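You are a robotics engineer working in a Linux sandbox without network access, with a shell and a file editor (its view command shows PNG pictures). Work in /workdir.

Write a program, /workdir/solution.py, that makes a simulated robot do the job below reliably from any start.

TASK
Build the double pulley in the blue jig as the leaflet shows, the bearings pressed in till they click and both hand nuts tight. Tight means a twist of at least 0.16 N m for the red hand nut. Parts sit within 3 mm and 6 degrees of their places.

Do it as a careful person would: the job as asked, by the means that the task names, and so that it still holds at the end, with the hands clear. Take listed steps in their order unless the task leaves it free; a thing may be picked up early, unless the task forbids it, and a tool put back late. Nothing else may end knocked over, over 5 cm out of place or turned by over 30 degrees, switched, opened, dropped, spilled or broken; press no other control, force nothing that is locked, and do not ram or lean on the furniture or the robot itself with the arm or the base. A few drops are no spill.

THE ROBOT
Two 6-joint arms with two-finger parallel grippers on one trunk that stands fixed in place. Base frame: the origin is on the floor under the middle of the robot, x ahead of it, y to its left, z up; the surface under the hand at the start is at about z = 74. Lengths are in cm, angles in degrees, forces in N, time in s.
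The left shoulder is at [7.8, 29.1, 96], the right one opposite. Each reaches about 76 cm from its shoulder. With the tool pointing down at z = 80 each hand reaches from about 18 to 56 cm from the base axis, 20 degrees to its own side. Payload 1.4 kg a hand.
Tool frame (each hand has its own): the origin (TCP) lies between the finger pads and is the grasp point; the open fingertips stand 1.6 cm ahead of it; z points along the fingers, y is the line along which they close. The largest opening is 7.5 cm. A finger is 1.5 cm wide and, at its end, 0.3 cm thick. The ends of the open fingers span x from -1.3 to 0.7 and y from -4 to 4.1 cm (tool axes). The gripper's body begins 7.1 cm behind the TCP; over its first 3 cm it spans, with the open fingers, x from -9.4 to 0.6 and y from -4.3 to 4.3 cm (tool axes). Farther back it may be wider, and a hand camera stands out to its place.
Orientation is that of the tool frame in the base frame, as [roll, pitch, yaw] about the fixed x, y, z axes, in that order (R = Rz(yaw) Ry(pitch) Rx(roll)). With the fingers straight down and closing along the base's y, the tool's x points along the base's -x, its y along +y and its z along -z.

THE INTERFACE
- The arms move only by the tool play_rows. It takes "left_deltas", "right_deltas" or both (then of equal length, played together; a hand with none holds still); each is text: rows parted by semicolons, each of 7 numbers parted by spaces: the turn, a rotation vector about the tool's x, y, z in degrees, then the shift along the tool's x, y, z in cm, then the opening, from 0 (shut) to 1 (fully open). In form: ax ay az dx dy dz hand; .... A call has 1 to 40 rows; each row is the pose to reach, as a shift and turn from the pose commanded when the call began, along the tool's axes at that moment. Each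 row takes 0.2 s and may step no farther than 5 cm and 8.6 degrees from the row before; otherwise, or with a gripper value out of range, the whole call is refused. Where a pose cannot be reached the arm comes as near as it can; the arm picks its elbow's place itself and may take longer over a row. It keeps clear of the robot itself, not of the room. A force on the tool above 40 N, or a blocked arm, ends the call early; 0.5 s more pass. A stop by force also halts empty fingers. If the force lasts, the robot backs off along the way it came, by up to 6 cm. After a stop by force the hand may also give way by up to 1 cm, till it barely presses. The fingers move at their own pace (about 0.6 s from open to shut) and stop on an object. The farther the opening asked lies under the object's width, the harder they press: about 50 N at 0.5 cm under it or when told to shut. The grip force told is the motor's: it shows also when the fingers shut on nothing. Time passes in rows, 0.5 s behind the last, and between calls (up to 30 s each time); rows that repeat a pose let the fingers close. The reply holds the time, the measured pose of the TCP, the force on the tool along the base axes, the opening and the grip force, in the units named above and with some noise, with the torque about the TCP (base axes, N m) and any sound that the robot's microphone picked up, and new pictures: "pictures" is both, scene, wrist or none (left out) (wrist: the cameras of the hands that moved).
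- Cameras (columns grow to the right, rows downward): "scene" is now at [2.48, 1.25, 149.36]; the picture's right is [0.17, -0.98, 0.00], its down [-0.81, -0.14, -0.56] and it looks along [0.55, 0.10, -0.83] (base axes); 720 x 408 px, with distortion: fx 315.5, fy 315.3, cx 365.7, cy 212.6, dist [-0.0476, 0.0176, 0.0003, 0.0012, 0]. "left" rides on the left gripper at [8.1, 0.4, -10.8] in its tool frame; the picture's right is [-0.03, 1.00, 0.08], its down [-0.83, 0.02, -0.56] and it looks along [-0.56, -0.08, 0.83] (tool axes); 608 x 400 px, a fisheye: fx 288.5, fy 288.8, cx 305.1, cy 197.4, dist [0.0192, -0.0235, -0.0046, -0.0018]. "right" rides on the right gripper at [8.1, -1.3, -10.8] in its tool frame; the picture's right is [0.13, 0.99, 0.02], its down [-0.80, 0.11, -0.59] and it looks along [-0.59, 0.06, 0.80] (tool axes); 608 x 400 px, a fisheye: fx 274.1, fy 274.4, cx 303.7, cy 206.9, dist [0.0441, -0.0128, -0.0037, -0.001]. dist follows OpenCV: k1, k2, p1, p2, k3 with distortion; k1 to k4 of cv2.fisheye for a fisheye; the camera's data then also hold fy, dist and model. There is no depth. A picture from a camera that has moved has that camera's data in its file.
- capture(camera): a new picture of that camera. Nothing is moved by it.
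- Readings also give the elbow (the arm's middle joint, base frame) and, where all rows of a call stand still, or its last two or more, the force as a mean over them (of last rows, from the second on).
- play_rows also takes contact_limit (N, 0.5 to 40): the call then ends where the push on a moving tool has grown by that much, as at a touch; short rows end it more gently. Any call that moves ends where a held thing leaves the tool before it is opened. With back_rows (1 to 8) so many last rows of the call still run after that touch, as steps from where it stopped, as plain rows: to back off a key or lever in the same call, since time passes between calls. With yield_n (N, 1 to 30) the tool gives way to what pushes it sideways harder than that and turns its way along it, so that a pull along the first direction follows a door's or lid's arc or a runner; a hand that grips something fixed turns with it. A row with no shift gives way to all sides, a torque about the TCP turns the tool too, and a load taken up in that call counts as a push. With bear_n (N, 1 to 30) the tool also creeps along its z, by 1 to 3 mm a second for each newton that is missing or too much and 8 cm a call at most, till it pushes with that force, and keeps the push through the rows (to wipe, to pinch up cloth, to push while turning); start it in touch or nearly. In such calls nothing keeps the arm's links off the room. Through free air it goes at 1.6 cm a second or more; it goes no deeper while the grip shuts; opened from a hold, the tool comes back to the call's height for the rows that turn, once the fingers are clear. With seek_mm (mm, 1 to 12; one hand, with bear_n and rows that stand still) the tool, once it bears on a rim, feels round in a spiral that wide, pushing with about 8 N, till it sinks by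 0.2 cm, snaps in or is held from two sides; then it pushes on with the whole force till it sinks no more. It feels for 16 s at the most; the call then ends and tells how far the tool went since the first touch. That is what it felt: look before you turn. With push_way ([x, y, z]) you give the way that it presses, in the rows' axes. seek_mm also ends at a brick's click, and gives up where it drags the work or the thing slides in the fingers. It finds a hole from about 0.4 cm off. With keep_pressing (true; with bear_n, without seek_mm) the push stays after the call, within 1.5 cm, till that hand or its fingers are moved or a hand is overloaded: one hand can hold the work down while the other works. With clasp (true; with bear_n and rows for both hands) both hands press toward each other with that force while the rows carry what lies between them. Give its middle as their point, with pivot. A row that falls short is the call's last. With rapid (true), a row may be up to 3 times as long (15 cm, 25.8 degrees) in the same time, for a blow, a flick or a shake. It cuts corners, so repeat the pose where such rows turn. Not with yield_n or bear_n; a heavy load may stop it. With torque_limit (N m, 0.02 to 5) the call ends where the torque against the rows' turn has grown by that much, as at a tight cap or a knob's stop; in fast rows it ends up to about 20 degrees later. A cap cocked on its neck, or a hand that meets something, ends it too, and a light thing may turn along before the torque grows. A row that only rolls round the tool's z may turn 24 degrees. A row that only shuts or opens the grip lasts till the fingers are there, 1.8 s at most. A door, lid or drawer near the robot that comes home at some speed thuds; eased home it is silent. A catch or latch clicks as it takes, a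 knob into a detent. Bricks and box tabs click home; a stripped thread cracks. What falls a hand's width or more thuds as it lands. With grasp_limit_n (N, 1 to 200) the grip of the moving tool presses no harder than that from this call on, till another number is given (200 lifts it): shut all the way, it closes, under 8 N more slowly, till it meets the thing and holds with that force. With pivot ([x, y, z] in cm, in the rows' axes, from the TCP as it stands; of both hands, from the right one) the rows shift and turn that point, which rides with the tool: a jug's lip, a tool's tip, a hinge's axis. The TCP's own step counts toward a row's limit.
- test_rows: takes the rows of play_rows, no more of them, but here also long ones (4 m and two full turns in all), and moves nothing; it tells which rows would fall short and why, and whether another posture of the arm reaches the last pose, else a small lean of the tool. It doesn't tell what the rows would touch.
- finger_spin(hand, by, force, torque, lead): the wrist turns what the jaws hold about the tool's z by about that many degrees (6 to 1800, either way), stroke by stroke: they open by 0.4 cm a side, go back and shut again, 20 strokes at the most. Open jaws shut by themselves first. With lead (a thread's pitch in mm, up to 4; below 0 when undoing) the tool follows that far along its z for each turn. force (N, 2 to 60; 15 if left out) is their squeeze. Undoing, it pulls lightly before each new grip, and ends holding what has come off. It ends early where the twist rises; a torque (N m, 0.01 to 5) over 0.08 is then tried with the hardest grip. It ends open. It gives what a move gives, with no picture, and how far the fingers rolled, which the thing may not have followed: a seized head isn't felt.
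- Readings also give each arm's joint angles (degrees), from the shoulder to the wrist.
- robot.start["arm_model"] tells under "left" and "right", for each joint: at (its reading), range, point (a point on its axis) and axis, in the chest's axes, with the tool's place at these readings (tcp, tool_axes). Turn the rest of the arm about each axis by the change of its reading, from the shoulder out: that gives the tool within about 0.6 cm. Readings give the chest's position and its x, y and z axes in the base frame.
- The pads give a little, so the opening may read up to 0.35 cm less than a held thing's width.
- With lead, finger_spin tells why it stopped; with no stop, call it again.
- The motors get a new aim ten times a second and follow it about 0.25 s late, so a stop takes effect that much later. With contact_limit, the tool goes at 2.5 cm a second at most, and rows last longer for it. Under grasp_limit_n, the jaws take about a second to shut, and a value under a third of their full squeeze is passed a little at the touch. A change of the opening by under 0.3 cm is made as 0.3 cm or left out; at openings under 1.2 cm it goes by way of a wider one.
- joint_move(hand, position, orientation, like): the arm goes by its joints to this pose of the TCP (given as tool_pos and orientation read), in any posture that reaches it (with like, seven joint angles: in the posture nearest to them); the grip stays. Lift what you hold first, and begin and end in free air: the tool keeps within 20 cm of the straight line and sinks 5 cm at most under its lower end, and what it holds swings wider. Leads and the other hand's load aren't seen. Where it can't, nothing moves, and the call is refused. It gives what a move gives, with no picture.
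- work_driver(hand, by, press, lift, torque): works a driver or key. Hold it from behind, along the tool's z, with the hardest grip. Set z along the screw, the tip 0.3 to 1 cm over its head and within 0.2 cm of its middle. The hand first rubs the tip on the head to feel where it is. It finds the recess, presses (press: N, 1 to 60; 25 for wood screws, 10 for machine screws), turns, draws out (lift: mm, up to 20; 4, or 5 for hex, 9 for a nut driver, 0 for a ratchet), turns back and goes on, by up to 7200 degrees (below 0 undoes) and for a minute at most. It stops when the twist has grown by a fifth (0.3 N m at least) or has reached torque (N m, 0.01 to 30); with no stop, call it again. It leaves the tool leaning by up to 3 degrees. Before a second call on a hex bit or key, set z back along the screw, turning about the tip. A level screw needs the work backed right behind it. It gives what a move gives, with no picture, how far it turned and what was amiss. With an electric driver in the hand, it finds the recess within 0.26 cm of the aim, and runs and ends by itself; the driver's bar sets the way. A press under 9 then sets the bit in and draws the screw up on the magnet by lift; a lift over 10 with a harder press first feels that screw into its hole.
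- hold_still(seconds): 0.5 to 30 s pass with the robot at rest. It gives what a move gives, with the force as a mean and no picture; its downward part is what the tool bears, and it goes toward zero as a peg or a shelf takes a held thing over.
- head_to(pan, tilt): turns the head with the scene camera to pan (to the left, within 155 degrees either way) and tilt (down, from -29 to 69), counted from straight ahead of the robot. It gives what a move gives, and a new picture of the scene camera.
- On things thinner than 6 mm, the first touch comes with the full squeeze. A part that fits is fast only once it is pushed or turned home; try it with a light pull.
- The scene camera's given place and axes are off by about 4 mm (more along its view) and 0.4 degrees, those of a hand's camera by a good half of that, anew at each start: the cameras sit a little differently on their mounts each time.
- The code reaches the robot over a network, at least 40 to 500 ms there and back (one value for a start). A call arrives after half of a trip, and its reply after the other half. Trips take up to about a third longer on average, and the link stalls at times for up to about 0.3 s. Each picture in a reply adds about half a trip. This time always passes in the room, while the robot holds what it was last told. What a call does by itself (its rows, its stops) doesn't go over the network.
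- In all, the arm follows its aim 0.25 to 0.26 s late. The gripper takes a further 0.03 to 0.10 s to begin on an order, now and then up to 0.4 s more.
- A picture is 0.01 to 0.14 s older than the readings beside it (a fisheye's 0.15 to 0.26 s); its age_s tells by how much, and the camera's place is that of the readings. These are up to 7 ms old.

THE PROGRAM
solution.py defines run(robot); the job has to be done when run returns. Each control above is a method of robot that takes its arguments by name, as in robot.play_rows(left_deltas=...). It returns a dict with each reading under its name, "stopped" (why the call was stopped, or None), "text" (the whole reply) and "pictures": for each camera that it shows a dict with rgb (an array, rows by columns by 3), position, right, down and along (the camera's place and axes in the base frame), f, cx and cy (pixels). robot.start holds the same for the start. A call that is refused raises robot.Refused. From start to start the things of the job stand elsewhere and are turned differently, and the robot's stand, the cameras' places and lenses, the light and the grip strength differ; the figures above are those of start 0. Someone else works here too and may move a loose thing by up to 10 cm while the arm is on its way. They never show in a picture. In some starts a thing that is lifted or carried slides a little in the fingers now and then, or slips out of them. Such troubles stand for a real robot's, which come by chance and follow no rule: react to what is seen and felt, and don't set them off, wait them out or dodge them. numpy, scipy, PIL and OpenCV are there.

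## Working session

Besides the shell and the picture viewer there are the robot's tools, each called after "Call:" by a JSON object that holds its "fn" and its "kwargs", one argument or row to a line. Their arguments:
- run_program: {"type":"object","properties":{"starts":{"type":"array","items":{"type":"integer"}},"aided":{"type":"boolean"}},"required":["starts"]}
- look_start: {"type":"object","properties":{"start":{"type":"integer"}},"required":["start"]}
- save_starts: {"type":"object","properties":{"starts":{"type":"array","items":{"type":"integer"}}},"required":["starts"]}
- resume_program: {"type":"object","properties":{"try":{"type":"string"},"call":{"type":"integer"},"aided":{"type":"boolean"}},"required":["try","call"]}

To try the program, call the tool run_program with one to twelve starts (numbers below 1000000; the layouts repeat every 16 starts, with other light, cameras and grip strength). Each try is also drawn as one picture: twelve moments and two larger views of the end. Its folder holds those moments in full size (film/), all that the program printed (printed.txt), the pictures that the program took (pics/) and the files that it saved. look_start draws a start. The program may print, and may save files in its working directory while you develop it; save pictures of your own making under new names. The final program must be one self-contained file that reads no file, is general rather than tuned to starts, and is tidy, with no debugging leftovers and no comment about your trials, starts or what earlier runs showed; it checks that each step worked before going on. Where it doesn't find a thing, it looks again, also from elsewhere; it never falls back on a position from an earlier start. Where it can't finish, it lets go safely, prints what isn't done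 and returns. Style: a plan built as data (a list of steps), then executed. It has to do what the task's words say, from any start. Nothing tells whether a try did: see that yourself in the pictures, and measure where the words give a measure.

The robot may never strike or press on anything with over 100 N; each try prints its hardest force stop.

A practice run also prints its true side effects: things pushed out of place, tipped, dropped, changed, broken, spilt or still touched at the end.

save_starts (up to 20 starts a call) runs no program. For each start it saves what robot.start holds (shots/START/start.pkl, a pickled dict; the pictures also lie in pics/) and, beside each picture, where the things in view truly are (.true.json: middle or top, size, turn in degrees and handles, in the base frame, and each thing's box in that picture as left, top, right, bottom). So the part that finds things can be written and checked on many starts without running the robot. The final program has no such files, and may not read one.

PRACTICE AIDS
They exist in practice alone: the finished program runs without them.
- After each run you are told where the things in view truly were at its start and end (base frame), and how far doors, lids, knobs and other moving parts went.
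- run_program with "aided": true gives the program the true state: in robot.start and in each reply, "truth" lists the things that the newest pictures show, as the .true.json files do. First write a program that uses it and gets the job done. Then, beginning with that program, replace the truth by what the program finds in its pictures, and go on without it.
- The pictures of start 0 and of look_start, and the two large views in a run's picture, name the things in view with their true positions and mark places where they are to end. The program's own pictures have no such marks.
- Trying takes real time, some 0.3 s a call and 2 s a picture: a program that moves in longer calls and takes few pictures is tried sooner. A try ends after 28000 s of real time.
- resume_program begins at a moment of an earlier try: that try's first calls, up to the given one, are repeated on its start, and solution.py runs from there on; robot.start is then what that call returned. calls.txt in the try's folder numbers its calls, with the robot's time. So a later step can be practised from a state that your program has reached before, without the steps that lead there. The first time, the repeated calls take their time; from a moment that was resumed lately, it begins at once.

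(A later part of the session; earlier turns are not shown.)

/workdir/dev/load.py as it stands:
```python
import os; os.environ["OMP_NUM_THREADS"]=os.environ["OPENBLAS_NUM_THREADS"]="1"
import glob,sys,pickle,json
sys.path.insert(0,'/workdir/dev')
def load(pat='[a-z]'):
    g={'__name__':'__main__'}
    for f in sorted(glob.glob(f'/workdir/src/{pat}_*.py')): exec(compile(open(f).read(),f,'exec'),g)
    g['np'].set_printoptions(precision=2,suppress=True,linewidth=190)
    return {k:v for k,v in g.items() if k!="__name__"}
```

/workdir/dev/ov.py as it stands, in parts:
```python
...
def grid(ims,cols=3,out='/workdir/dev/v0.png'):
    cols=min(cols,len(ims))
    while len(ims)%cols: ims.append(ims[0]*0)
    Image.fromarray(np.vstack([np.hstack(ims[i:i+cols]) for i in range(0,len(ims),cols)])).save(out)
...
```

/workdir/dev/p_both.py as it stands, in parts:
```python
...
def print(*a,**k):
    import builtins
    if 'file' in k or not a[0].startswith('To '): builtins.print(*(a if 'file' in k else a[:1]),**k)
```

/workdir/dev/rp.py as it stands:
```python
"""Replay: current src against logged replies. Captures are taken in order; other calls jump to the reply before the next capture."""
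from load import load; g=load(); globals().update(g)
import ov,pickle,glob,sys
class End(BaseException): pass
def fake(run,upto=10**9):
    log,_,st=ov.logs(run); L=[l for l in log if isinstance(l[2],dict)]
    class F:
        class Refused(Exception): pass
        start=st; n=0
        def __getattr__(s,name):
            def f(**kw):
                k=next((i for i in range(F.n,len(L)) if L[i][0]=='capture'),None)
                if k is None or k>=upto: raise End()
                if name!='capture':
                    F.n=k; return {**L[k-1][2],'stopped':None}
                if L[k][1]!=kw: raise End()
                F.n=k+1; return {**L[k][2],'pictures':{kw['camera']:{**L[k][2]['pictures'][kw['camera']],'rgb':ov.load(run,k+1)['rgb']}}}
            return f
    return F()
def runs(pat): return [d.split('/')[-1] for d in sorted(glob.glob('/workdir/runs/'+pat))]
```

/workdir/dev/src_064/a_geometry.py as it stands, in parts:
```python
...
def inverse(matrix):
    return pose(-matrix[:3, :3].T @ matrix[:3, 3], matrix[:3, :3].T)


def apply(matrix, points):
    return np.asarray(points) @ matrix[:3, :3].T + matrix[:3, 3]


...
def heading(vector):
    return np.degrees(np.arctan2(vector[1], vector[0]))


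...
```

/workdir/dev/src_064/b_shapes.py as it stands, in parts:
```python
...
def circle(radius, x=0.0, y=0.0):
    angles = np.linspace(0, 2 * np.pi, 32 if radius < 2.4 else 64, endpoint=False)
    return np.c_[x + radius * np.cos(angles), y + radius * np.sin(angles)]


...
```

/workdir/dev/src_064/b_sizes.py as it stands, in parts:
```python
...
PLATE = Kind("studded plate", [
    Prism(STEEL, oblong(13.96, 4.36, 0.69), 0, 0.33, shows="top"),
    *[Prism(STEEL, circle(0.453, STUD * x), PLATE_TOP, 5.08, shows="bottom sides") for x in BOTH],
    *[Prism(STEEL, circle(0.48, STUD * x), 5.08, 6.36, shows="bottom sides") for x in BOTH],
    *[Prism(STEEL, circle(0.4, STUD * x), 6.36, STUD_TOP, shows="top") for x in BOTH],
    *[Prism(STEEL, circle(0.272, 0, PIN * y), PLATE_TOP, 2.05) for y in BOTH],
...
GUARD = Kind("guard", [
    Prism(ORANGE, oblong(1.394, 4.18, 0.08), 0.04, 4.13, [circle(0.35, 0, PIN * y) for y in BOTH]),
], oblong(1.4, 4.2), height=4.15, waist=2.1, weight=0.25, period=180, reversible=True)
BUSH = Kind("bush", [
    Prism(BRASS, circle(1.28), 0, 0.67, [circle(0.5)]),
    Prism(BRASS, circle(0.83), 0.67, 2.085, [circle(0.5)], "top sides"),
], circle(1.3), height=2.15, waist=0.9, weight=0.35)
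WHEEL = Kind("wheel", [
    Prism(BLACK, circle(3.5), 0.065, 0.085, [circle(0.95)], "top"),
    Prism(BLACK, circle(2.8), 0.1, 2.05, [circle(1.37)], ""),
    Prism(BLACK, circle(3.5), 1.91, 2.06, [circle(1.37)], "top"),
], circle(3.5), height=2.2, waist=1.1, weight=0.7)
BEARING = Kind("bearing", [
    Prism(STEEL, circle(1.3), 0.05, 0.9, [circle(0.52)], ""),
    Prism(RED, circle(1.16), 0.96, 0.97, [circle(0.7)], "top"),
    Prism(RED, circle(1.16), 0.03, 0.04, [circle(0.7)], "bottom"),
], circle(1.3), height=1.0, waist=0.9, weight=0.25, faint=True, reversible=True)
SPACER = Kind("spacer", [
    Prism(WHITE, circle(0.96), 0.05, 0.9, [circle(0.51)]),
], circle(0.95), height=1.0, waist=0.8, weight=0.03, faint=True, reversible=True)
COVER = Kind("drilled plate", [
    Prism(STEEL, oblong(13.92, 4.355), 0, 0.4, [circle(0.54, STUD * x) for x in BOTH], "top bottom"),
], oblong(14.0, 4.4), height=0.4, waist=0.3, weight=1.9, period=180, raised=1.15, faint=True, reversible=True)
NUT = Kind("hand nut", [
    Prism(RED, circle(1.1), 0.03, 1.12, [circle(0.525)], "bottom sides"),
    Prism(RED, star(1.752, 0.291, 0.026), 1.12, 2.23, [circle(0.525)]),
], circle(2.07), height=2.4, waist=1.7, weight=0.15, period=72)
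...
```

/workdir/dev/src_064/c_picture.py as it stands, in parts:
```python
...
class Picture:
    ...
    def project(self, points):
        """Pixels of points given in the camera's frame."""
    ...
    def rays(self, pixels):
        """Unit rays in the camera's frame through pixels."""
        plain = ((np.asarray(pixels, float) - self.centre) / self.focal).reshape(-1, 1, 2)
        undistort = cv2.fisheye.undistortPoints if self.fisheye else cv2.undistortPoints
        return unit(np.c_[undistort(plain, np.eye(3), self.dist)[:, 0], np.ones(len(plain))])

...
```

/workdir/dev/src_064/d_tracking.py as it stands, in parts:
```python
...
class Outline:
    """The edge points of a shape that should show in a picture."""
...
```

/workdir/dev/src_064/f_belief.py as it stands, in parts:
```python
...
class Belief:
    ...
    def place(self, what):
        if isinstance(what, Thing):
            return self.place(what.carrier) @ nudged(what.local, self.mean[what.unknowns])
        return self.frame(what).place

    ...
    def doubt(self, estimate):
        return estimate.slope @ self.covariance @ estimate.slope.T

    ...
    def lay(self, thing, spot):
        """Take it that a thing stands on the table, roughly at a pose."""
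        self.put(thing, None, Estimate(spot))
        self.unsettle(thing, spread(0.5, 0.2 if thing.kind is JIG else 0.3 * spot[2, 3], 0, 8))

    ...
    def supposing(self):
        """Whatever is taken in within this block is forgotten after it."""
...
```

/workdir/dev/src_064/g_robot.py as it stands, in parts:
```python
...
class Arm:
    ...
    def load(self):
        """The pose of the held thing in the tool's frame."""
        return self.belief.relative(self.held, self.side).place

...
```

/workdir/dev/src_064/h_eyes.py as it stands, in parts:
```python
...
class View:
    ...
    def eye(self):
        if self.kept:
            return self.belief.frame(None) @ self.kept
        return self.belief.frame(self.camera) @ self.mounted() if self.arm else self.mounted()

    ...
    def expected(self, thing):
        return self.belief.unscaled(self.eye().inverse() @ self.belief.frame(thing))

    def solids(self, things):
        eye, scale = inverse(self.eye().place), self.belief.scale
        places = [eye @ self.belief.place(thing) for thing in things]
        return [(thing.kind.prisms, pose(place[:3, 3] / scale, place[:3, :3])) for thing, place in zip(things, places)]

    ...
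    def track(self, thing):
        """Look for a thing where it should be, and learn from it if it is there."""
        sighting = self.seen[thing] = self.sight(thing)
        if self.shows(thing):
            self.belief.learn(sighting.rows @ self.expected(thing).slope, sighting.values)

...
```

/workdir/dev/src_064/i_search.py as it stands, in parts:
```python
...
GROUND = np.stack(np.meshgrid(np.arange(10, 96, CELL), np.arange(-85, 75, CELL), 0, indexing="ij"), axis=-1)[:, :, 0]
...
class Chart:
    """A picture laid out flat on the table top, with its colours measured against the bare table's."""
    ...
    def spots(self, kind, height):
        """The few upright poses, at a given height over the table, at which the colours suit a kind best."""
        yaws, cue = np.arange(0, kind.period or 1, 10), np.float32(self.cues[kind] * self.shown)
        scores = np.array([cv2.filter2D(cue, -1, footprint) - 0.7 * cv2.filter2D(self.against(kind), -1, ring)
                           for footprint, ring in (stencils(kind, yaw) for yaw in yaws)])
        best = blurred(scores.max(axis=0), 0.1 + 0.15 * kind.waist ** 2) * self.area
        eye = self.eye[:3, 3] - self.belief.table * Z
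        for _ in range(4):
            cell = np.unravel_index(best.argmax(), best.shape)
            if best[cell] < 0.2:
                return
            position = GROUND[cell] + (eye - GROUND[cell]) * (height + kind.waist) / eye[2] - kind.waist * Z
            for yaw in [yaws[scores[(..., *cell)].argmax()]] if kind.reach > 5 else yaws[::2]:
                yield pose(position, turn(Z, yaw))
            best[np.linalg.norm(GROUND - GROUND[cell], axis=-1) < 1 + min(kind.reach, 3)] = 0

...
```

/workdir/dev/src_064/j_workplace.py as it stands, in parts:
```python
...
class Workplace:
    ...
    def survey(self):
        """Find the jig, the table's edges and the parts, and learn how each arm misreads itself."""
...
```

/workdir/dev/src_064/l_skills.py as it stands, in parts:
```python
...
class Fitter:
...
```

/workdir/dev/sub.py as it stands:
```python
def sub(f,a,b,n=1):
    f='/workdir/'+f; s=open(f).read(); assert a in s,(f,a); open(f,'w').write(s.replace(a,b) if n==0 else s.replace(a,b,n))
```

```bash
cd /workdir && cat src/b_shapes.py src/b_sizes.py; cat src/d_tracking.py
```

```text
# --------------------------------------------------------------------------------------
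# Shapes. Every thing is a stack of upright prisms, with its origin under its middle.
# --------------------------------------------------------------------------------------

TABLE, BLUE, STEEL, ORANGE, BRASS, BLACK, RED, WHITE = range(8)


def circle(radius, x=0.0, y=0.0):
    angles = np.linspace(0, 2 * np.pi, 32 if radius < 2.4 else 64, endpoint=False)
    return np.c_[x + radius * np.cos(angles), y + radius * np.sin(angles)]


def oblong(length, width, corner=0.02):
    arcs = []
    for quarter, signs in enumerate([(1, 1), (-1, 1), (-1, -1), (1, -1)]):
        angles = (quarter + np.linspace(0, 1, 4)) * np.pi / 2
        centre = np.multiply(signs, [length / 2 - corner, width / 2 - corner])
        arcs.append(centre + corner * np.c_[np.cos(angles), np.sin(angles)])
    return np.vstack(arcs)


def star(radius, wave, ripple):
    angles = np.linspace(0, 2 * np.pi, 60, endpoint=False)
    radii = radius + wave * np.cos(5 * angles) + ripple * np.cos(10 * angles)
    return np.c_[radii * np.cos(angles), radii * np.sin(angles)]


class Prism:
    """An outline with holes, drawn up from low to high. Of its edges, those named in
    `shows` (top, bottom, sides) can be found in pictures."""

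    def __init__(self, material, outline, low, high, holes=(), shows="top bottom sides"):
        self.material, self.low, self.high, self.shows = material, low, high, shows
        self.loops = [outline] + [hole[::-1] for hole in holes]
        self.starts = np.vstack(self.loops)
        self.ends = np.vstack([np.roll(loop, -1, axis=0) for loop in self.loops])
        self.centre = np.r_[outline.mean(axis=0), (low + high) / 2]
        self.radius = np.hypot(np.linalg.norm(outline - self.centre[:2], axis=1).max(), (high - low) / 2)

    def cast(self, eye, rays):
        """For unit rays from an eye: the distance to the prism, and the normal there."""
        distance, normal = np.full(len(rays), np.inf), np.zeros((len(rays), 3))
        offset = self.centre - eye
        near = np.flatnonzero(offset @ offset - (rays @ offset) ** 2 < self.radius ** 2)
        if not len(near):
            return distance, normal
        dx, dy, dz = rays[near].T[:, :, None]
        a, b = self.starts - eye[:2], self.ends - eye[:2]
        side_a, side_b = dx * a[:, 1] - dy * a[:, 0], dx * b[:, 1] - dy * b[:, 0]
        with np.errstate(divide="ignore", invalid="ignore"):
            slab = (np.array([self.low, self.high]) - eye[2]) / dz
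            crossing = (a[:, 0] * b[:, 1] - a[:, 1] * b[:, 0]) / (side_b - side_a)
        enter, leave = np.maximum(slab.min(axis=1), 0), slab.max(axis=1)
        crosses = ((side_a > 0) != (side_b > 0)) & (crossing > enter[:, None])
        crossing = np.where(crosses, crossing, np.inf)
        on_cap = crosses.sum(axis=1) % 2 == 1
        first = np.where(on_cap, enter, crossing.min(axis=1))
        distance[near] = np.where(first < leave, first, np.inf)
        wall = unit((b - a)[crossing.argmin(axis=1)])
        normal[near] = np.where(on_cap[:, None], Z, np.c_[wall[:, 1], -wall[:, 0], np.zeros(len(near))])
        return distance, normal

    def edges(self, eye, spacing):
        """Points on the edges and on the outline seen from an eye, as rows of place and tangent."""
        rows = [np.zeros((0, 6))]
        for loop in self.loops:
            sides = np.roll(loop, -1, axis=0) - loop
            lengths = np.linalg.norm(sides, axis=1)
            run = np.r_[0, np.cumsum(lengths)]
            count = max(8, int(run[-1] / spacing))
            along = (np.arange(count) + 0.5) * run[-1] / count
            side = np.searchsorted(run, along) - 1
            tangents = unit(sides[side])
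            points = loop[side] + tangents * (along - run[side])[:, None]
            for name, level in (("top", self.high), ("bottom", self.low)):
                if name in self.shows:
                    rows.append(np.c_[points, np.full(count, level), tangents, np.zeros(count)])
            count = int((self.high - self.low) / spacing)
            if "sides" in self.shows and count:
                facing = sides[:, 0] * (loop[:, 1] - eye[1]) > sides[:, 1] * (loop[:, 0] - eye[0])
                levels = self.low + (np.arange(count) + 0.5) * (self.high - self.low) / count
                for corner in loop[facing != np.roll(facing, 1)]:
                    rows.append(np.c_[np.tile(corner, (count, 1)), levels, np.tile(Z, (count, 1))])
        return np.vstack(rows)


@dataclass(eq=False)
class Kind:
    """A kind of part at its nominal size."""
    name: str
    prisms: list
    outline: np.ndarray
    height: float
    waist: float  # the height of the middle of what shows of it
    weight: float
    period: int = 0  # the turn after which it looks the same again; 0 if it is round
    raised: float = 0.0  # how high above the table it waits
    faint: bool = False  # its edges are often washed out
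    reversible: bool = False  # it is the same upside down

    @property
    def reach(self):
        return np.linalg.norm(self.outline, axis=1).max()

    @property
    def middle(self):
        return self.height / 2 * Z

    @property
    def rims(self):
        """Points on its outer edges."""
        rims = [[*point, level] for prism in self.prisms for level in (prism.low, prism.high)
                for point in (prism.starts + prism.ends)[1:len(prism.loops[0]):1 + int(3 / prism.radius)] / 2]
        return np.array(rims)


STUD, PIN = 4.6, 1.3
FLOOR, PLATE_TOP, STUD_TOP = 1.93, 0.4, 6.45
BOTH = (1, -1)

JIG = Kind("jig", [
    Prism(BLUE, oblong(23.0, 9.95, 0.3), 0.05, 1.83, shows="top sides"),
    Prism(BLUE, oblong(15.14, 5.54), 1.83, 2.44, [oblong(14.36, 4.76)]),
    *[Prism(STEEL, circle(0.62, 10.2 * x, 3.7 * y), 1.83, 2.07, shows="top") for x in BOTH for y in BOTH],
    *[Prism(STEEL, circle(0.4, 10.2 * x, 3.7 * y), 1.83, 2.23, shows="") for x in BOTH for y in BOTH],
], oblong(23.0, 10.0), height=2.45, waist=1.0, weight=0.0, period=180)
PLATE = Kind("studded plate", [
    Prism(STEEL, oblong(13.96, 4.36, 0.69), 0, 0.33, shows="top"),
    *[Prism(STEEL, circle(0.453, STUD * x), PLATE_TOP, 5.08, shows="bottom sides") for x in BOTH],
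    *[Prism(STEEL, circle(0.48, STUD * x), 5.08, 6.36, shows="bottom sides") for x in BOTH],
    *[Prism(STEEL, circle(0.4, STUD * x), 6.36, STUD_TOP, shows="top") for x in BOTH],
    *[Prism(STEEL, circle(0.272, 0, PIN * y), PLATE_TOP, 2.05) for y in BOTH],
], oblong(14.0, 4.4), height=STUD_TOP, waist=0.3, weight=2.7, period=180)
GUARD = Kind("guard", [
    Prism(ORANGE, oblong(1.394, 4.18, 0.08), 0.04, 4.13, [circle(0.35, 0, PIN * y) for y in BOTH]),
], oblong(1.4, 4.2), height=4.15, waist=2.1, weight=0.25, period=180, reversible=True)
BUSH = Kind("bush", [
    Prism(BRASS, circle(1.28), 0, 0.67, [circle(0.5)]),
    Prism(BRASS, circle(0.83), 0.67, 2.085, [circle(0.5)], "top sides"),
], circle(1.3), height=2.15, waist=0.9, weight=0.35)
WHEEL = Kind("wheel", [
    Prism(BLACK, circle(3.5), 0.065, 0.085, [circle(0.95)], "top"),
    Prism(BLACK, circle(2.8), 0.1, 2.05, [circle(1.37)], ""),
    Prism(BLACK, circle(3.5), 1.91, 2.06, [circle(1.37)], "top"),
], circle(3.5), height=2.2, waist=1.1, weight=0.7)
BEARING = Kind("bearing", [
    Prism(STEEL, circle(1.3), 0.05, 0.9, [circle(0.52)], ""),
    Prism(RED, circle(1.16), 0.96, 0.97, [circle(0.7)], "top"),
    Prism(RED, circle(1.16), 0.03, 0.04, [circle(0.7)], "bottom"),
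], circle(1.3), height=1.0, waist=0.9, weight=0.25, faint=True, reversible=True)
SPACER = Kind("spacer", [
    Prism(WHITE, circle(0.96), 0.05, 0.9, [circle(0.51)]),
], circle(0.95), height=1.0, waist=0.8, weight=0.03, faint=True, reversible=True)
COVER = Kind("drilled plate", [
    Prism(STEEL, oblong(13.92, 4.355), 0, 0.4, [circle(0.54, STUD * x) for x in BOTH], "top bottom"),
], oblong(14.0, 4.4), height=0.4, waist=0.3, weight=1.9, period=180, raised=1.15, faint=True, reversible=True)
NUT = Kind("hand nut", [
    Prism(RED, circle(1.1), 0.03, 1.12, [circle(0.525)], "bottom sides"),
    Prism(RED, star(1.752, 0.291, 0.026), 1.12, 2.23, [circle(0.525)]),
], circle(2.07), height=2.4, waist=1.7, weight=0.15, period=72)

# A finger in the tool's axes: seen from the front (outward from its pad, z) and its pad (x, z).
FINGER_FRONT = np.array([[0.0, 1.62], [0.1, -1.0], [0.35, -6.0], [2.5, -6.0], [2.5, -5.0], [0.8, -1.0], [0.3, 1.62]])
FINGER_PAD = np.array([[0.65, 1.62], [0.65, -6.0], [-9.4, -6.0], [-9.4, -4.6], [-6.0, -3.7], [-3.5, -2.0],
                       [-2.0, -0.6], [-0.5, 1.62]])


# --------------------------------------------------------------------------------------
# Fitting a shape to the edges in a picture. Poses here are in the camera's frame, and
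# lengths are those of the shapes, that is, true lengths divided by the parts' scale.
# --------------------------------------------------------------------------------------

TINTS = np.array([[.31, .36, .33], [.17, .32, .51], [.33, .34, .33], [.55, .29, .16],
                  [.47, .40, .13], [.32, .34, .34], [.62, .19, .19], [.33, .34, .33]])
SHADES = np.array([0, 0, np.nan, 0, np.nan, -1, 0, 0])


def gripper_solids(hand, opening, scale):
    """The fingers and the body of a gripper at a pose, as (prisms, pose) that hide things."""
    hand = pose(hand[:3, 3] / scale, hand[:3, :3])
    fronts = [Prism(BLACK, np.array([[-7, -20], [7, -20], [7, -5.8], [-7, -5.8]]) / scale, -9.4, 0.7)]
    pads = []
    for side in (1, -1):
        outline = (FINGER_FRONT + [opening / 2, 0]) * [side, 1] / scale
        fronts.append(Prism(BLACK, outline[::side], -0.5 / scale, 0.65 / scale))
        faces = sorted(side * (opening / 2 + np.array([0.05, 0.3])) / scale)
        pads.append(Prism(BLACK, FINGER_PAD[:, ::-1] / scale, *faces))
    return [(fronts, hand @ pose(axes=np.c_[Y, Z, X])), (pads, hand @ pose(axes=np.c_[Z, X, Y]))]


def cast(solids, rays):
    """What rays from the camera meet first: distance, index of the solid, material, normal."""
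    distance, owner = np.full(len(rays), np.inf), np.full(len(rays), -1)
    material, normal = np.full(len(rays), TABLE), np.zeros((len(rays), 3))
    middle = unit(rays.mean(axis=0))
    spread = np.arccos(np.clip((rays @ middle).min(), -1, 1))
    for index, (prisms, place) in enumerate(solids):
        eye, local, axis = inverse(place)[:3, 3], rays @ place[:3, :3], middle @ place[:3, :3]
        for prism in prisms:
            away = np.linalg.norm(prism.centre - eye)
            aside = np.arccos(np.clip((prism.centre - eye) @ axis / away, -1, 1))
            if away > prism.radius and aside > spread + np.arcsin(prism.radius / away):
                continue
            reach, facing = prism.cast(eye, local)
            nearer = reach < distance
            distance[nearer], owner[nearer] = reach[nearer], index
            material[nearer], normal[nearer] = prism.material, facing[nearer] @ place[:3, :3].T
    return distance, owner, material, normal


class Outline:
    """The edge points of a shape that should show in a picture."""

    def __init__(self, picture, prisms, place, others):
        self.picture = picture
        eye = inverse(place)[:3, 3]
        spacing = 2.0 * np.linalg.norm(eye) / picture.focal[0]
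        self.slack = 0.09 / spacing  # by how many pixels rounded edges may lie off the shape's
        rows = np.vstack([prism.edges(eye, max(spacing, prism.radius / 30)) for prism in prisms])
        points = apply(place, rows[:, :3])
        pixels = picture.project(points)
        slopes = np.stack([picture.project(points + 1e-3 * axis) - pixels for axis in (X, Y, Z)], axis=-1) / 1e-3
        normals = unit(np.einsum("nij,nj->ni", slopes, rows[:, 3:] @ place[:3, :3].T))[:, ::-1] * [1, -1]
        keep = np.flatnonzero(picture.contains(pixels) & (points[:, 2] > 1))
        self.count = len(keep)
        if not self.count:
            return
        flanks = [picture.rays(pixels[keep] + side * 1.3 * normals[keep]) for side in (-1, 1)]
        hits = cast([(prisms, place), *others], np.vstack([*flanks, unit(points[keep])]))
        distance, owner, material, facing = (np.stack(np.split(values, 3)) for values in hits)
        ahead = np.linalg.norm(points[keep], axis=1) - distance
        shown = (ahead[2] < 0.05) & (ahead[:2] < np.where(owner[:2] == 0, 12 * spacing, 0.1)).all(axis=0)
        flush = ((facing[0] * facing[1]).sum(axis=1) > 0.9) & (ahead[:2].min(axis=0) > -1.5)
        shown &= (material[0] != material[1]) | ~flush
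        keep = keep[shown]
        self.count, self.points, self.pixels, self.normals = len(keep), rows[keep, :3], pixels[keep], normals[keep]
        levers = (points - place[:3, 3])[keep, None]
        self.slopes = np.concatenate([slopes[keep], np.cross(levers, slopes[keep])], axis=-1)
        before, after = material[:2, shown]
        self.tint = TINTS[after] - TINTS[before]
        self.red = (before == RED) != (after == RED)
        self.tinted = np.linalg.norm(self.tint, axis=1) > 0.12
        self.shade = np.sign(np.nan_to_num(SHADES[after] - SHADES[before]))
        self.floor = np.where(np.isnan(SHADES[after] + SHADES[before]), 0.3, 0.1)
        self.floor[~self.tinted & (self.shade == 0)] = 0.6
        self.best = np.where(self.floor == 0.6, 0.6, 1.0)

    def contrast(self, before, after, which=slice(None)):
        """The change of colour across the edge points; beside red only its hue counts, not glints."""
        change = after - before
        return np.where(self.red[which], np.abs(change @ np.float32([1, -0.5, -0.5])), np.sqrt((change ** 2).sum(axis=-1)))

    def fitness(self, before, after, which=slice(None)):
        """How well pairs of colours across the edge points suit the materials there, 0 to 1."""
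        def tints(colours):
            return colours / (colours.sum(axis=-1, keepdims=True) + 30)
        tint = self.tint[which]
        by_tint = ((tints(after) - tints(before)) * tint).sum(axis=-1) / (0.3 * (tint ** 2).sum(axis=1) + 1e-6)
        by_shade = (after - before).sum(axis=-1) * self.shade[which] > 0
        return np.clip(np.where(self.tinted[which], by_tint, by_shade), self.floor[which], 1)

    def scores(self, steps, span):
        """How well the picture agrees with each of many steps of the pose."""
        which = np.unique(np.linspace(0, self.count - 1, 90).astype(int))
        pixels = self.pixels[which] + (steps @ self.slopes[which].reshape(-1, 6).T).reshape(len(steps), -1, 2)
        before, after = (self.picture.colours(pixels + side * span * self.normals[which]) for side in (-1, 1))
        contrast = self.contrast(before, after, which)
        return (self.fitness(before, after, which) * contrast / (contrast + 30)).mean(axis=1)

    def search(self, covariance):
        """The step of the pose, within its uncertainty, that roughly lays it on the picture's edges."""
        root = np.linalg.cholesky(covariance)
        _, spread, axes = np.linalg.svd(self.slopes.reshape(-1, 6) @ root, full_matrices=False)
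        spread, root = spread / np.sqrt(self.count) + 1e-9, root @ axes.T
        random = np.random.default_rng(0)
        count = int(np.clip(30 * np.prod(np.maximum(1, spread)), 200, 5000))
        trials = np.vstack([np.zeros(6), random.normal(size=(count, 6)) * np.minimum(1.3, spread)])
        for span, stride, kept in ((2.5, 2.0, 25), (2.0, 1.2, 12), (1.5, 0.6, 5), (1.2, 0.3, 3), (1.2, 0, 1)):
            merit = 60 * self.scores(trials @ root.T, span) - (trials ** 2).sum(axis=1) / 2
            best = trials[np.argsort(-merit)[:kept]]
            scatter = random.normal(size=(24 * kept, 6)) * np.minimum(stride / spread, np.minimum(0.5, spread))
            trials = np.vstack([best, np.repeat(best, 24, axis=0) + scatter])
        return root @ best[0]

    def candidates(self):
        """Edges in the picture near each edge point: their offsets along its normal and strengths."""
        offsets = np.arange(-5.5, 5.6, 0.5)[:, None, None]
        along = self.normals[:, ::-1] * [1, -1]
        profile = np.mean([self.picture.colours(self.pixels + offsets * self.normals + shift * along)
                           for shift in (-0.8, 0, 0.8)], axis=0)
        contrast = self.contrast(profile[:-2], profile[2:])
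        left, peak, right = contrast[1:-3], contrast[2:-2], contrast[3:-1]
        is_peak = (peak > left) & (peak >= right)
        places = offsets[3:-3, :, 0] + is_peak * 0.25 * (right - left) / np.maximum(2 * peak - left - right, 1e-6)
        return places, is_peak * self.fitness(profile[:-6], profile[6:]) * peak ** 2 / (peak ** 2 + 9.0 ** 2)

    def fit(self, mean, covariance):
        """The likeliest step of the pose, and each edge point's offset and weight."""
        places, strengths = self.candidates()
        self.rows = np.einsum("ni,nij->nj", self.normals, self.slopes)
        prior, step = np.linalg.inv(covariance), np.zeros(6)
        for width in np.hypot([1.3, 1.1, 0.9, 0.7, 0.6, 0.6, 0.6], self.slack):
            shares = strengths * np.exp(-0.5 * ((places - self.rows @ step) / width) ** 2)
            weights = shares.sum(axis=0)
            offsets = (shares * places).sum(axis=0) / (weights + 1e-9)
            weighted = self.rows.T * weights / 0.6 ** 2
            step = np.linalg.solve(prior + weighted @ self.rows, prior @ mean + weighted @ offsets)
        return step, offsets, weights


@dataclass
class Sighting:
    """A shape found in a picture: rows @ (step from the expected pose) = values, to a noise of one."""
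    rows: np.ndarray
    values: np.ndarray
    quality: float
    surprise: float
    count: int


def sight(picture, prisms, expected, covariance, others):
    """Look for a shape near its expected pose. None if too little of it is in view."""
    covariance = covariance + np.diag([0.02] * 3 + [0.002] * 3) ** 2
    place = expected
    for stage in ("search", "fit", "measure"):
        outline = Outline(picture, prisms, place, others)
        if outline.count < 14:
            return None
        if stage == "search":
            step = outline.search(covariance)
        else:
            step, offsets, weights = outline.fit(difference(expected, place), covariance)
        place = nudged(place, step)
    # Blur and shading shift and swell a whole outline a little, so a small one's size tells nothing of its distance.
    radii, small = outline.pixels - outline.pixels.mean(axis=0), max(prism.radius for prism in prisms) < 1.5
    errors = np.c_[0.2 * outline.normals, (2.0 if small else 0.2) * (unit(radii) * outline.normals).sum(axis=1),
                   (0.3 if small else 0.0) * (radii * outline.normals).sum(axis=1)]
    noise = 0.55 * max(1.0, np.sqrt(weights.sum() / 80))
    system = np.c_[errors, outline.rows, offsets - outline.rows @ step] * np.sqrt(weights)[:, None] / noise
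    triangle = np.linalg.qr(np.vstack([system, np.eye(4, 11)]), mode="r")
    rows = triangle[4:10, 4:10]
    values = triangle[4:10, 10] + rows @ difference(place, expected)
    surprise = np.sqrt(values @ np.linalg.solve(rows @ covariance @ rows.T + np.eye(6), values))
    return Sighting(rows, values, weights.sum() / outline.best.sum(), surprise, outline.count)
```

```bash
cd /workdir/dev && cat > m262.py <<'E'
import sys
from rp import *
import rp
run=sys.argv[1]; upto=int(sys.argv[2])
F=fake(run,upto)
om=Chart.merit
def merit(self,thing,spot):
    m=om(self,thing,spot); s=self.view.seen[thing]
    if thing.kind in (PLATE,COVER): print(type(F).n,self.view.camera,thing.kind.name,spot[:3,3],round(heading(spot[:3,0])),f'{m:.2f}',s and f'q{s.quality:.2f}/{s.surprise:.1f}/{s.count}')
    return m
Chart.merit=merit
f=Fitter(F)
try: f.survey()
except End: pass
for t in f.workplace.parts: print(t.kind.name,t.missing,t.local is not None and f.belief.place(t)[:3,3])
E
python3 m262.py 065_start262 18
```

```text
5 scene studded plate [51.81 -21.91 0.00] 110 1.03 q0.38/1.2/144
5 scene studded plate [53.30 36.86 0.00] 170 0.62 q0.44/1.0/137
5 scene studded plate [50.31 -18.18 0.00] 110 0.74 q0.26/1.2/146
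5 scene studded plate [53.30 -25.65 0.00] 110 0.80 q0.28/1.8/139
5 scene drilled plate [51.06 -21.58 1.15] 110 1.27 q0.68/1.4/106
5 scene drilled plate [52.53 36.30 1.15] 170 1.27 q0.69/4.7/100
5 scene drilled plate [49.59 -17.90 1.15] 110 0.99 q0.38/1.9/106
5 scene drilled plate [52.53 -25.26 1.15] 110 1.06 q0.41/2.1/104
9 left studded plate [80.73 -27.18 0.00] 40 0.55 q0.39/1.2/143
9 left studded plate [74.29 -27.42 0.00] 140 0.78 q0.42/1.1/144
9 left studded plate [83.70 -24.21 0.00] 40 0.25 q0.39/3.4/118
9 left studded plate [74.79 -22.47 0.00] 80 0.40 q0.39/1.4/156
14 right studded plate [52.02 -21.55 0.00] 110 0.98 q0.32/3.6/271
14 right studded plate [74.29 30.43 0.00] 50 0.54 q0.37/1.5/109
14 right studded plate [71.08 27.46 0.00] 40 0.54 q0.32/1.9/111
14 right studded plate [50.53 -17.84 0.00] 110 0.77 q0.22/3.2/273
17 scene studded plate [51.81 -22.16 0.00] 110 1.02 q0.37/1.1/142
17 scene studded plate [50.31 -18.42 0.00] 110 0.84 q0.27/0.9/145
17 scene studded plate [53.30 -25.89 0.00] 110 0.81 q0.25/1.8/137
17 scene studded plate [48.82 -14.69 0.00] 110 0.50 q0.18/0.5/147
studded plate True False
guard False [33.02 27.56 73.33]
drilled plate False [53.97 37.39 73.37]
bush False [31.11 13.67 73.33]
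wheel False [37.52 36.02 73.33]
bearing False [30.36 8.79 73.33]
spacer False [36.14 -9.61 73.33]
hand nut False [32.36 0.25 73.33]
bush False [46.17 24.79 73.33]
wheel False [38.55 -20.97 73.33]
bearing True [52.45 8.38 73.33]
spacer False [44.60 19.24 73.33]
hand nut False [31.87 -30.89 73.33]
```

```bash
cd /workdir/dev && grep -n "def lay" -A14 ../src/f_belief.py; cat > m262b.py <<'E'
import sys
from rp import *
import rp
from PIL import Image
run=sys.argv[1]; upto=int(sys.argv[2])
F=fake(run,upto); ims=[]
def crop(view,thing,size=300):
    P=view.picture; (prisms,place),=view.solids([thing]); c=P.project(apply(place,[0,0,1])); h=35
    s=size/2/h; M=np.array([[s,0,size/2-s*c[0]],[0,s,size/2-s*c[1]]])
    im=cv2.warpAffine(ov.load(run,type(F).n)['rgb'],M,(size,size),flags=cv2.INTER_CUBIC)
    O=Outline(P,prisms,place,[])
    for p in O.pixels@M[:,:2].T+M[:,2]: cv2.circle(im,tuple(np.int32(p*16)),14,(0,255,0),-1,cv2.LINE_AA,4)
    return im
om=Chart.merit
def merit(self,thing,spot):
    if thing.kind in (PLATE,COVER) and spot[1,3]>0:
        with self.belief.supposing():
            self.belief.lay(thing, spot); ims.append(crop(self.view,thing))
            print(np.sqrt(np.diag(self.belief.doubt(self.view.expected(thing)))),self.belief.scale,self.belief.table)
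            self.view.track(thing); ims.append(crop(self.view,thing)); print(self.belief.place(thing)[:3,3],heading(self.belief.place(thing)[:3,0]),self.belief.scale,self.belief.table)
    return om(self,thing,spot)
Chart.merit=merit
f=Fitter(F)
try: f.survey()
except End: pass
ov.grid(ims,4)
E
python3 m262b.py 065_start262 6
```

```text
201:    def lay(self, thing, spot):
202-        """Take it that a thing stands on the table, roughly at a pose."""
203-        self.put(thing, None, Estimate(spot))
204-        self.unsettle(thing, spread(0.5, 0.2 if thing.kind is JIG else 0.3 * spot[2, 3], 0, 8))
205-
206-    def toss(self, thing, place, angle):
207-        """Take it that a thing lies roughly at a pose over the table. A small one may be turned by about an angle any way."""
208-        self.put(thing, None, Estimate(place))
209-        radii = np.linalg.norm(np.cross(thing.kind.rims - thing.kind.middle, np.eye(3)[:, None]), axis=-1).max(axis=1)
210-        self.unsettle(thing, np.r_[0.3, 0.3, 0.3, np.radians(angle) / (1 + radii / 2)], self.place(thing) @ pose(thing.kind.middle))
211-
212-    @contextmanager
213-    def supposing(self):
214-        """Whatever is taken in within this block is forgotten after it."""
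215-        mean, covariance = self.mean.copy(), self.covariance.copy()
[0.62 0.51 0.55 0.00 0.07 0.12] 0.9845548489806644 72.48855890433288
[53.45 37.12 72.57] 169.11011948968303 0.982124005541579 72.57312720908554
[0.62 0.54 0.62 0.00 0.07 0.12] 0.9845548489806644 72.48855890433288
[53.79 37.35 74.55] 168.91147715371235 0.9745388002576629 72.87869354375259
```

View /workdir/dev/v0.png

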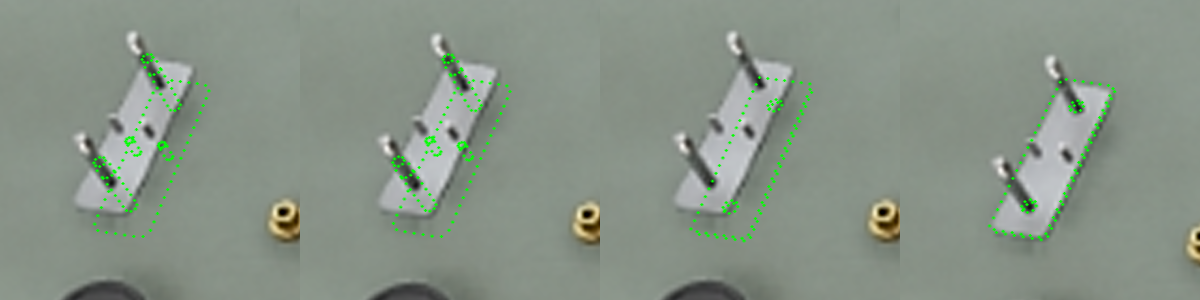

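```bash
cd /workdir/dev && cat > m3.py <<'E'
import sys
from rp import *
import rp
from multiprocessing import Pool
TN={PLATE:'studded side plate',GUARD:'orange cable guard',COVER:'drilled side plate',BUSH:'brass bush',WHEEL:'black pulley wheel',SPACER:'white spacer',BEARING:'ball bearing',NUT:'red hand nut'}
om=Chart.merit; orv=Workplace.review
def one(run):
    F=fake(run,40); L=[]; miss=[]
    def merit(self,thing,spot):
        m=om(self,thing,spot); s=self.view.seen[thing]
        L.append((type(F).n,thing.kind,spot[:2,3],m,s.quality if s else 0,s.surprise if s else 0))
        return m
    Chart.merit=merit
    f=Fitter(F); w=f.workplace
    oc=w.chart_table
    def ct(c): oc(c); miss.append([t.kind.name for t in w.parts if t.missing])
    w.chart_table=ct
    def la(t): raise End()
    w.look_around=la
    try: f.survey()
    except End: pass
    P,C=[f.belief.place(w.parts[i])[:2,3] if w.parts[i].local is not None else np.zeros(2) for i in (0,2)]
    n0=L[0][0]
    def best(k,p):
        c=[l for l in L if l[0]==n0 and l[1] is k and np.linalg.norm(l[2]-p)<3.5]
        return '%.2f/%.2f/%.1f'%max((l[3:] for l in c),default=(0,0,0))
    return f"{run} P@P {best(PLATE,P)} P@C {best(PLATE,C)} C@C {best(COVER,C)} scene-miss {miss[0]} end {[t.kind.name for t in w.parts if t.missing]}"
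if __name__=='__main__':
    rs=[r for p in sys.argv[1:] for r in runs(p) if os.path.exists(f'/workdir/runs/{r}/log.pkl')]
    with Pool(os.cpu_count()) as p: print('\n'.join(p.map(one,rs)))
E
sed -i 's/^import sys$/import sys,os/' m3.py; nproc; time python3 m3.py '065_*' '062_*' '047_*' > /tmp/before.txt; cat /tmp/before.txt
cd /workdir && python3 - <<'E'
import sys; sys.path.insert(0,'dev')
from sub import sub
sub('src/i_search.py',"""        eye = self.eye[:3, 3] - self.belief.table * Z
        for _ in range(4):""","""        eye = inverse(self.belief.place(None)) @ self.view.eye().place
        for _ in range(4):""")
sub('src/i_search.py',"""            position = GROUND[cell] + (eye - GROUND[cell]) * (height + kind.waist) / eye[2] - kind.waist * Z
""","""            ray = eye[:3, :3] @ self.rays[cell]
            position = eye[:3, 3] + ray * (height + kind.waist - eye[2, 3]) / ray[2] - kind.waist * Z
""")
E
cd dev; python3 m3.py '065_*' '062_*' '047_*' > /tmp/after.txt; cat /tmp/after.txt
```

```text
2
065_start262 P@P 0.00/0.00/0.0 P@C 0.62/0.44/1.0 C@C 1.27/0.69/4.7 scene-miss ['studded plate', 'bearing', 'bearing'] end ['studded plate', 'bearing']
062_start248 P@P 1.31/0.72/2.8 P@C 0.81/0.34/2.4 C@C 1.25/0.66/1.7 scene-miss ['bearing', 'bearing'] end ['spacer']
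062_start249 P@P 1.43/0.86/1.7 P@C 1.01/0.35/2.5 C@C 1.28/0.70/1.7 scene-miss ['bearing'] end ['bearing', 'spacer']
062_start250 P@P 1.40/0.83/1.0 P@C 1.00/0.33/1.2 C@C 1.28/0.72/0.9 scene-miss [] end []
062_start251 P@P 1.44/0.86/0.9 P@C 1.03/0.37/1.4 C@C 1.30/0.72/1.0 scene-miss [] end []
062_start252 P@P 1.44/0.86/1.0 P@C 0.99/0.33/2.0 C@C 1.29/0.70/1.1 scene-miss ['bush', 'bearing'] end []
062_start253 P@P 1.32/0.74/1.2 P@C 0.99/0.33/1.0 C@C 1.22/0.62/1.1 scene-miss [] end ['spacer']
062_start254 P@P 1.42/0.85/1.7 P@C 0.95/0.28/2.2 C@C 1.22/0.62/1.2 scene-miss ['bearing'] end []
062_start255 P@P 1.45/0.88/1.1 P@C 1.01/0.35/1.5 C@C 1.32/0.74/1.5 scene-miss ['spacer'] end ['spacer']
062_start256 P@P 1.40/0.82/3.1 P@C 0.54/0.26/1.1 C@C 1.27/0.67/3.1 scene-miss ['spacer', 'bearing', 'spacer'] end ['bearing']
062_start257 P@P 1.45/0.89/0.7 P@C 0.99/0.33/1.2 C@C 1.25/0.66/1.3 scene-miss [] end ['bearing']
062_start258 P@P 1.43/0.86/1.2 P@C 1.00/0.34/0.9 C@C 1.30/0.73/1.2 scene-miss ['bearing'] end ['bearing']
062_start259 P@P 1.30/0.69/0.9 P@C 1.01/0.35/1.4 C@C 1.27/0.67/1.8 scene-miss [] end []
047_start224 P@P 1.43/0.84/1.1 P@C 0.82/0.30/1.9 C@C 1.15/0.63/1.3 scene-miss ['bearing'] end ['spacer', 'bearing']
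047_start225 P@P 1.42/0.84/1.2 P@C 0.97/0.31/1.5 C@C 1.24/0.64/1.5 scene-miss [] end ['bearing']
047_start226 P@P 1.41/0.83/1.6 P@C 0.92/0.34/1.5 C@C 1.28/0.70/2.1 scene-miss ['bearing'] end []
047_start227 P@P 1.21/0.60/1.1 P@C 0.99/0.32/1.0 C@C 1.23/0.63/1.6 scene-miss ['bush', 'bush'] end []
047_start228 P@P 1.43/0.85/1.0 P@C 0.91/0.30/1.6 C@C 1.17/0.55/1.3 scene-miss [] end []
047_start229 P@P 1.45/0.88/1.8 P@C 1.05/0.40/1.6 C@C 1.34/0.76/1.7 scene-miss ['bearing'] end []
047_start230 P@P 1.41/0.85/1.0 P@C 1.03/0.38/0.8 C@C 1.28/0.70/1.0 scene-miss ['bearing'] end []
047_start231 P@P 1.41/0.84/2.0 P@C 0.94/0.27/1.9 C@C 1.25/0.66/1.2 scene-miss ['bearing'] end ['bearing']
047_start232 P@P 1.30/0.71/1.3 P@C 0.98/0.31/1.6 C@C 1.20/0.59/1.2 scene-miss [] end ['bearing', 'spacer']
047_start233 P@P 1.44/0.86/0.9 P@C 0.95/0.29/1.3 C@C 1.16/0.54/0.5 scene-miss [] end ['bearing']
047_start234 P@P 1.40/0.83/3.7 P@C 0.83/0.20/1.7 C@C 1.17/0.57/2.3 scene-miss ['bearing', 'bearing'] end []
047_start235 P@P 1.41/0.83/1.4 P@C 0.92/0.38/2.2 C@C 1.27/0.68/2.3 scene-miss [] end []
065_start262 P@P 1.40/0.83/1.0 P@C 1.03/0.38/0.9 C@C 1.27/0.69/0.8 scene-miss ['bearing'] end ['bearing']
062_start248 P@P 1.30/0.70/2.3 P@C 1.00/0.33/2.0 C@C 1.26/0.67/1.0 scene-miss ['bearing'] end ['spacer']
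062_start249 P@P 1.43/0.86/1.3 P@C 0.99/0.33/2.1 C@C 1.29/0.71/1.1 scene-miss ['bearing'] end ['bearing', 'spacer']
062_start250 P@P 1.40/0.83/0.9 P@C 1.00/0.34/1.4 C@C 1.28/0.72/1.0 scene-miss ['bearing'] end []
062_start251 P@P 1.44/0.86/0.9 P@C 1.03/0.37/1.5 C@C 1.30/0.72/1.1 scene-miss [] end []
062_start252 P@P 1.44/0.86/0.9 P@C 0.99/0.33/1.9 C@C 1.29/0.70/1.1 scene-miss ['bearing'] end []
062_start253 P@P 1.32/0.73/1.3 P@C 0.99/0.33/1.0 C@C 1.22/0.62/1.1 scene-miss [] end ['spacer']
062_start254 P@P 1.41/0.84/1.7 P@C 0.95/0.28/2.0 C@C 1.22/0.62/0.9 scene-miss [] end []
062_start255 P@P 1.45/0.88/1.1 P@C 1.01/0.35/1.3 C@C 1.32/0.74/1.4 scene-miss ['spacer'] end ['spacer']
062_start256 P@P 1.39/0.81/1.5 P@C 0.99/0.33/0.9 C@C 1.27/0.68/1.2 scene-miss [] end ['bearing']
062_start257 P@P 1.45/0.89/0.5 P@C 0.99/0.33/1.2 C@C 1.25/0.66/1.2 scene-miss [] end ['bearing']
062_start258 P@P 1.43/0.86/1.2 P@C 1.00/0.34/1.0 C@C 1.30/0.73/1.4 scene-miss ['bearing'] end ['bearing']
062_start259 P@P 1.30/0.69/0.9 P@C 1.01/0.35/1.5 C@C 1.27/0.68/1.9 scene-miss [] end []
047_start224 P@P 1.43/0.85/0.9 P@C 0.88/0.31/1.3 C@C 1.16/0.64/1.1 scene-miss [] end ['bearing']
047_start225 P@P 1.42/0.84/1.2 P@C 0.97/0.31/1.4 C@C 1.24/0.64/1.5 scene-miss [] end ['bearing']
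047_start226 P@P 1.41/0.82/1.2 P@C 1.01/0.35/0.8 C@C 1.27/0.69/1.8 scene-miss ['bearing'] end []
047_start227 P@P 1.21/0.60/1.5 P@C 0.99/0.33/1.0 C@C 1.23/0.63/1.4 scene-miss ['bush', 'bush'] end []
047_start228 P@P 1.43/0.85/0.8 P@C 0.96/0.30/1.0 C@C 1.17/0.55/1.0 scene-miss [] end []
047_start229 P@P 1.45/0.87/2.0 P@C 1.05/0.39/1.6 C@C 1.34/0.76/1.6 scene-miss ['bearing'] end []
047_start230 P@P 1.41/0.84/1.0 P@C 1.03/0.38/0.9 C@C 1.28/0.70/1.1 scene-miss ['bearing'] end ['bearing']
047_start231 P@P 1.41/0.84/0.8 P@C 0.95/0.27/0.7 C@C 1.25/0.66/0.7 scene-miss ['bearing'] end ['bearing']
047_start232 P@P 1.30/0.71/1.3 P@C 0.98/0.32/1.7 C@C 1.20/0.59/1.3 scene-miss ['spacer'] end ['spacer']
047_start233 P@P 1.44/0.86/1.0 P@C 0.95/0.29/1.3 C@C 1.16/0.54/0.4 scene-miss ['bearing'] end ['bearing']
047_start234 P@P 1.40/0.83/0.9 P@C 0.94/0.27/1.3 C@C 1.18/0.57/0.8 scene-miss ['bearing'] end []
047_start235 P@P 1.41/0.83/1.3 P@C 1.04/0.39/1.3 C@C 1.27/0.68/1.6 scene-miss [] end []
real	2m49.120s
user	5m17.503s
sys	0m0.762s
```

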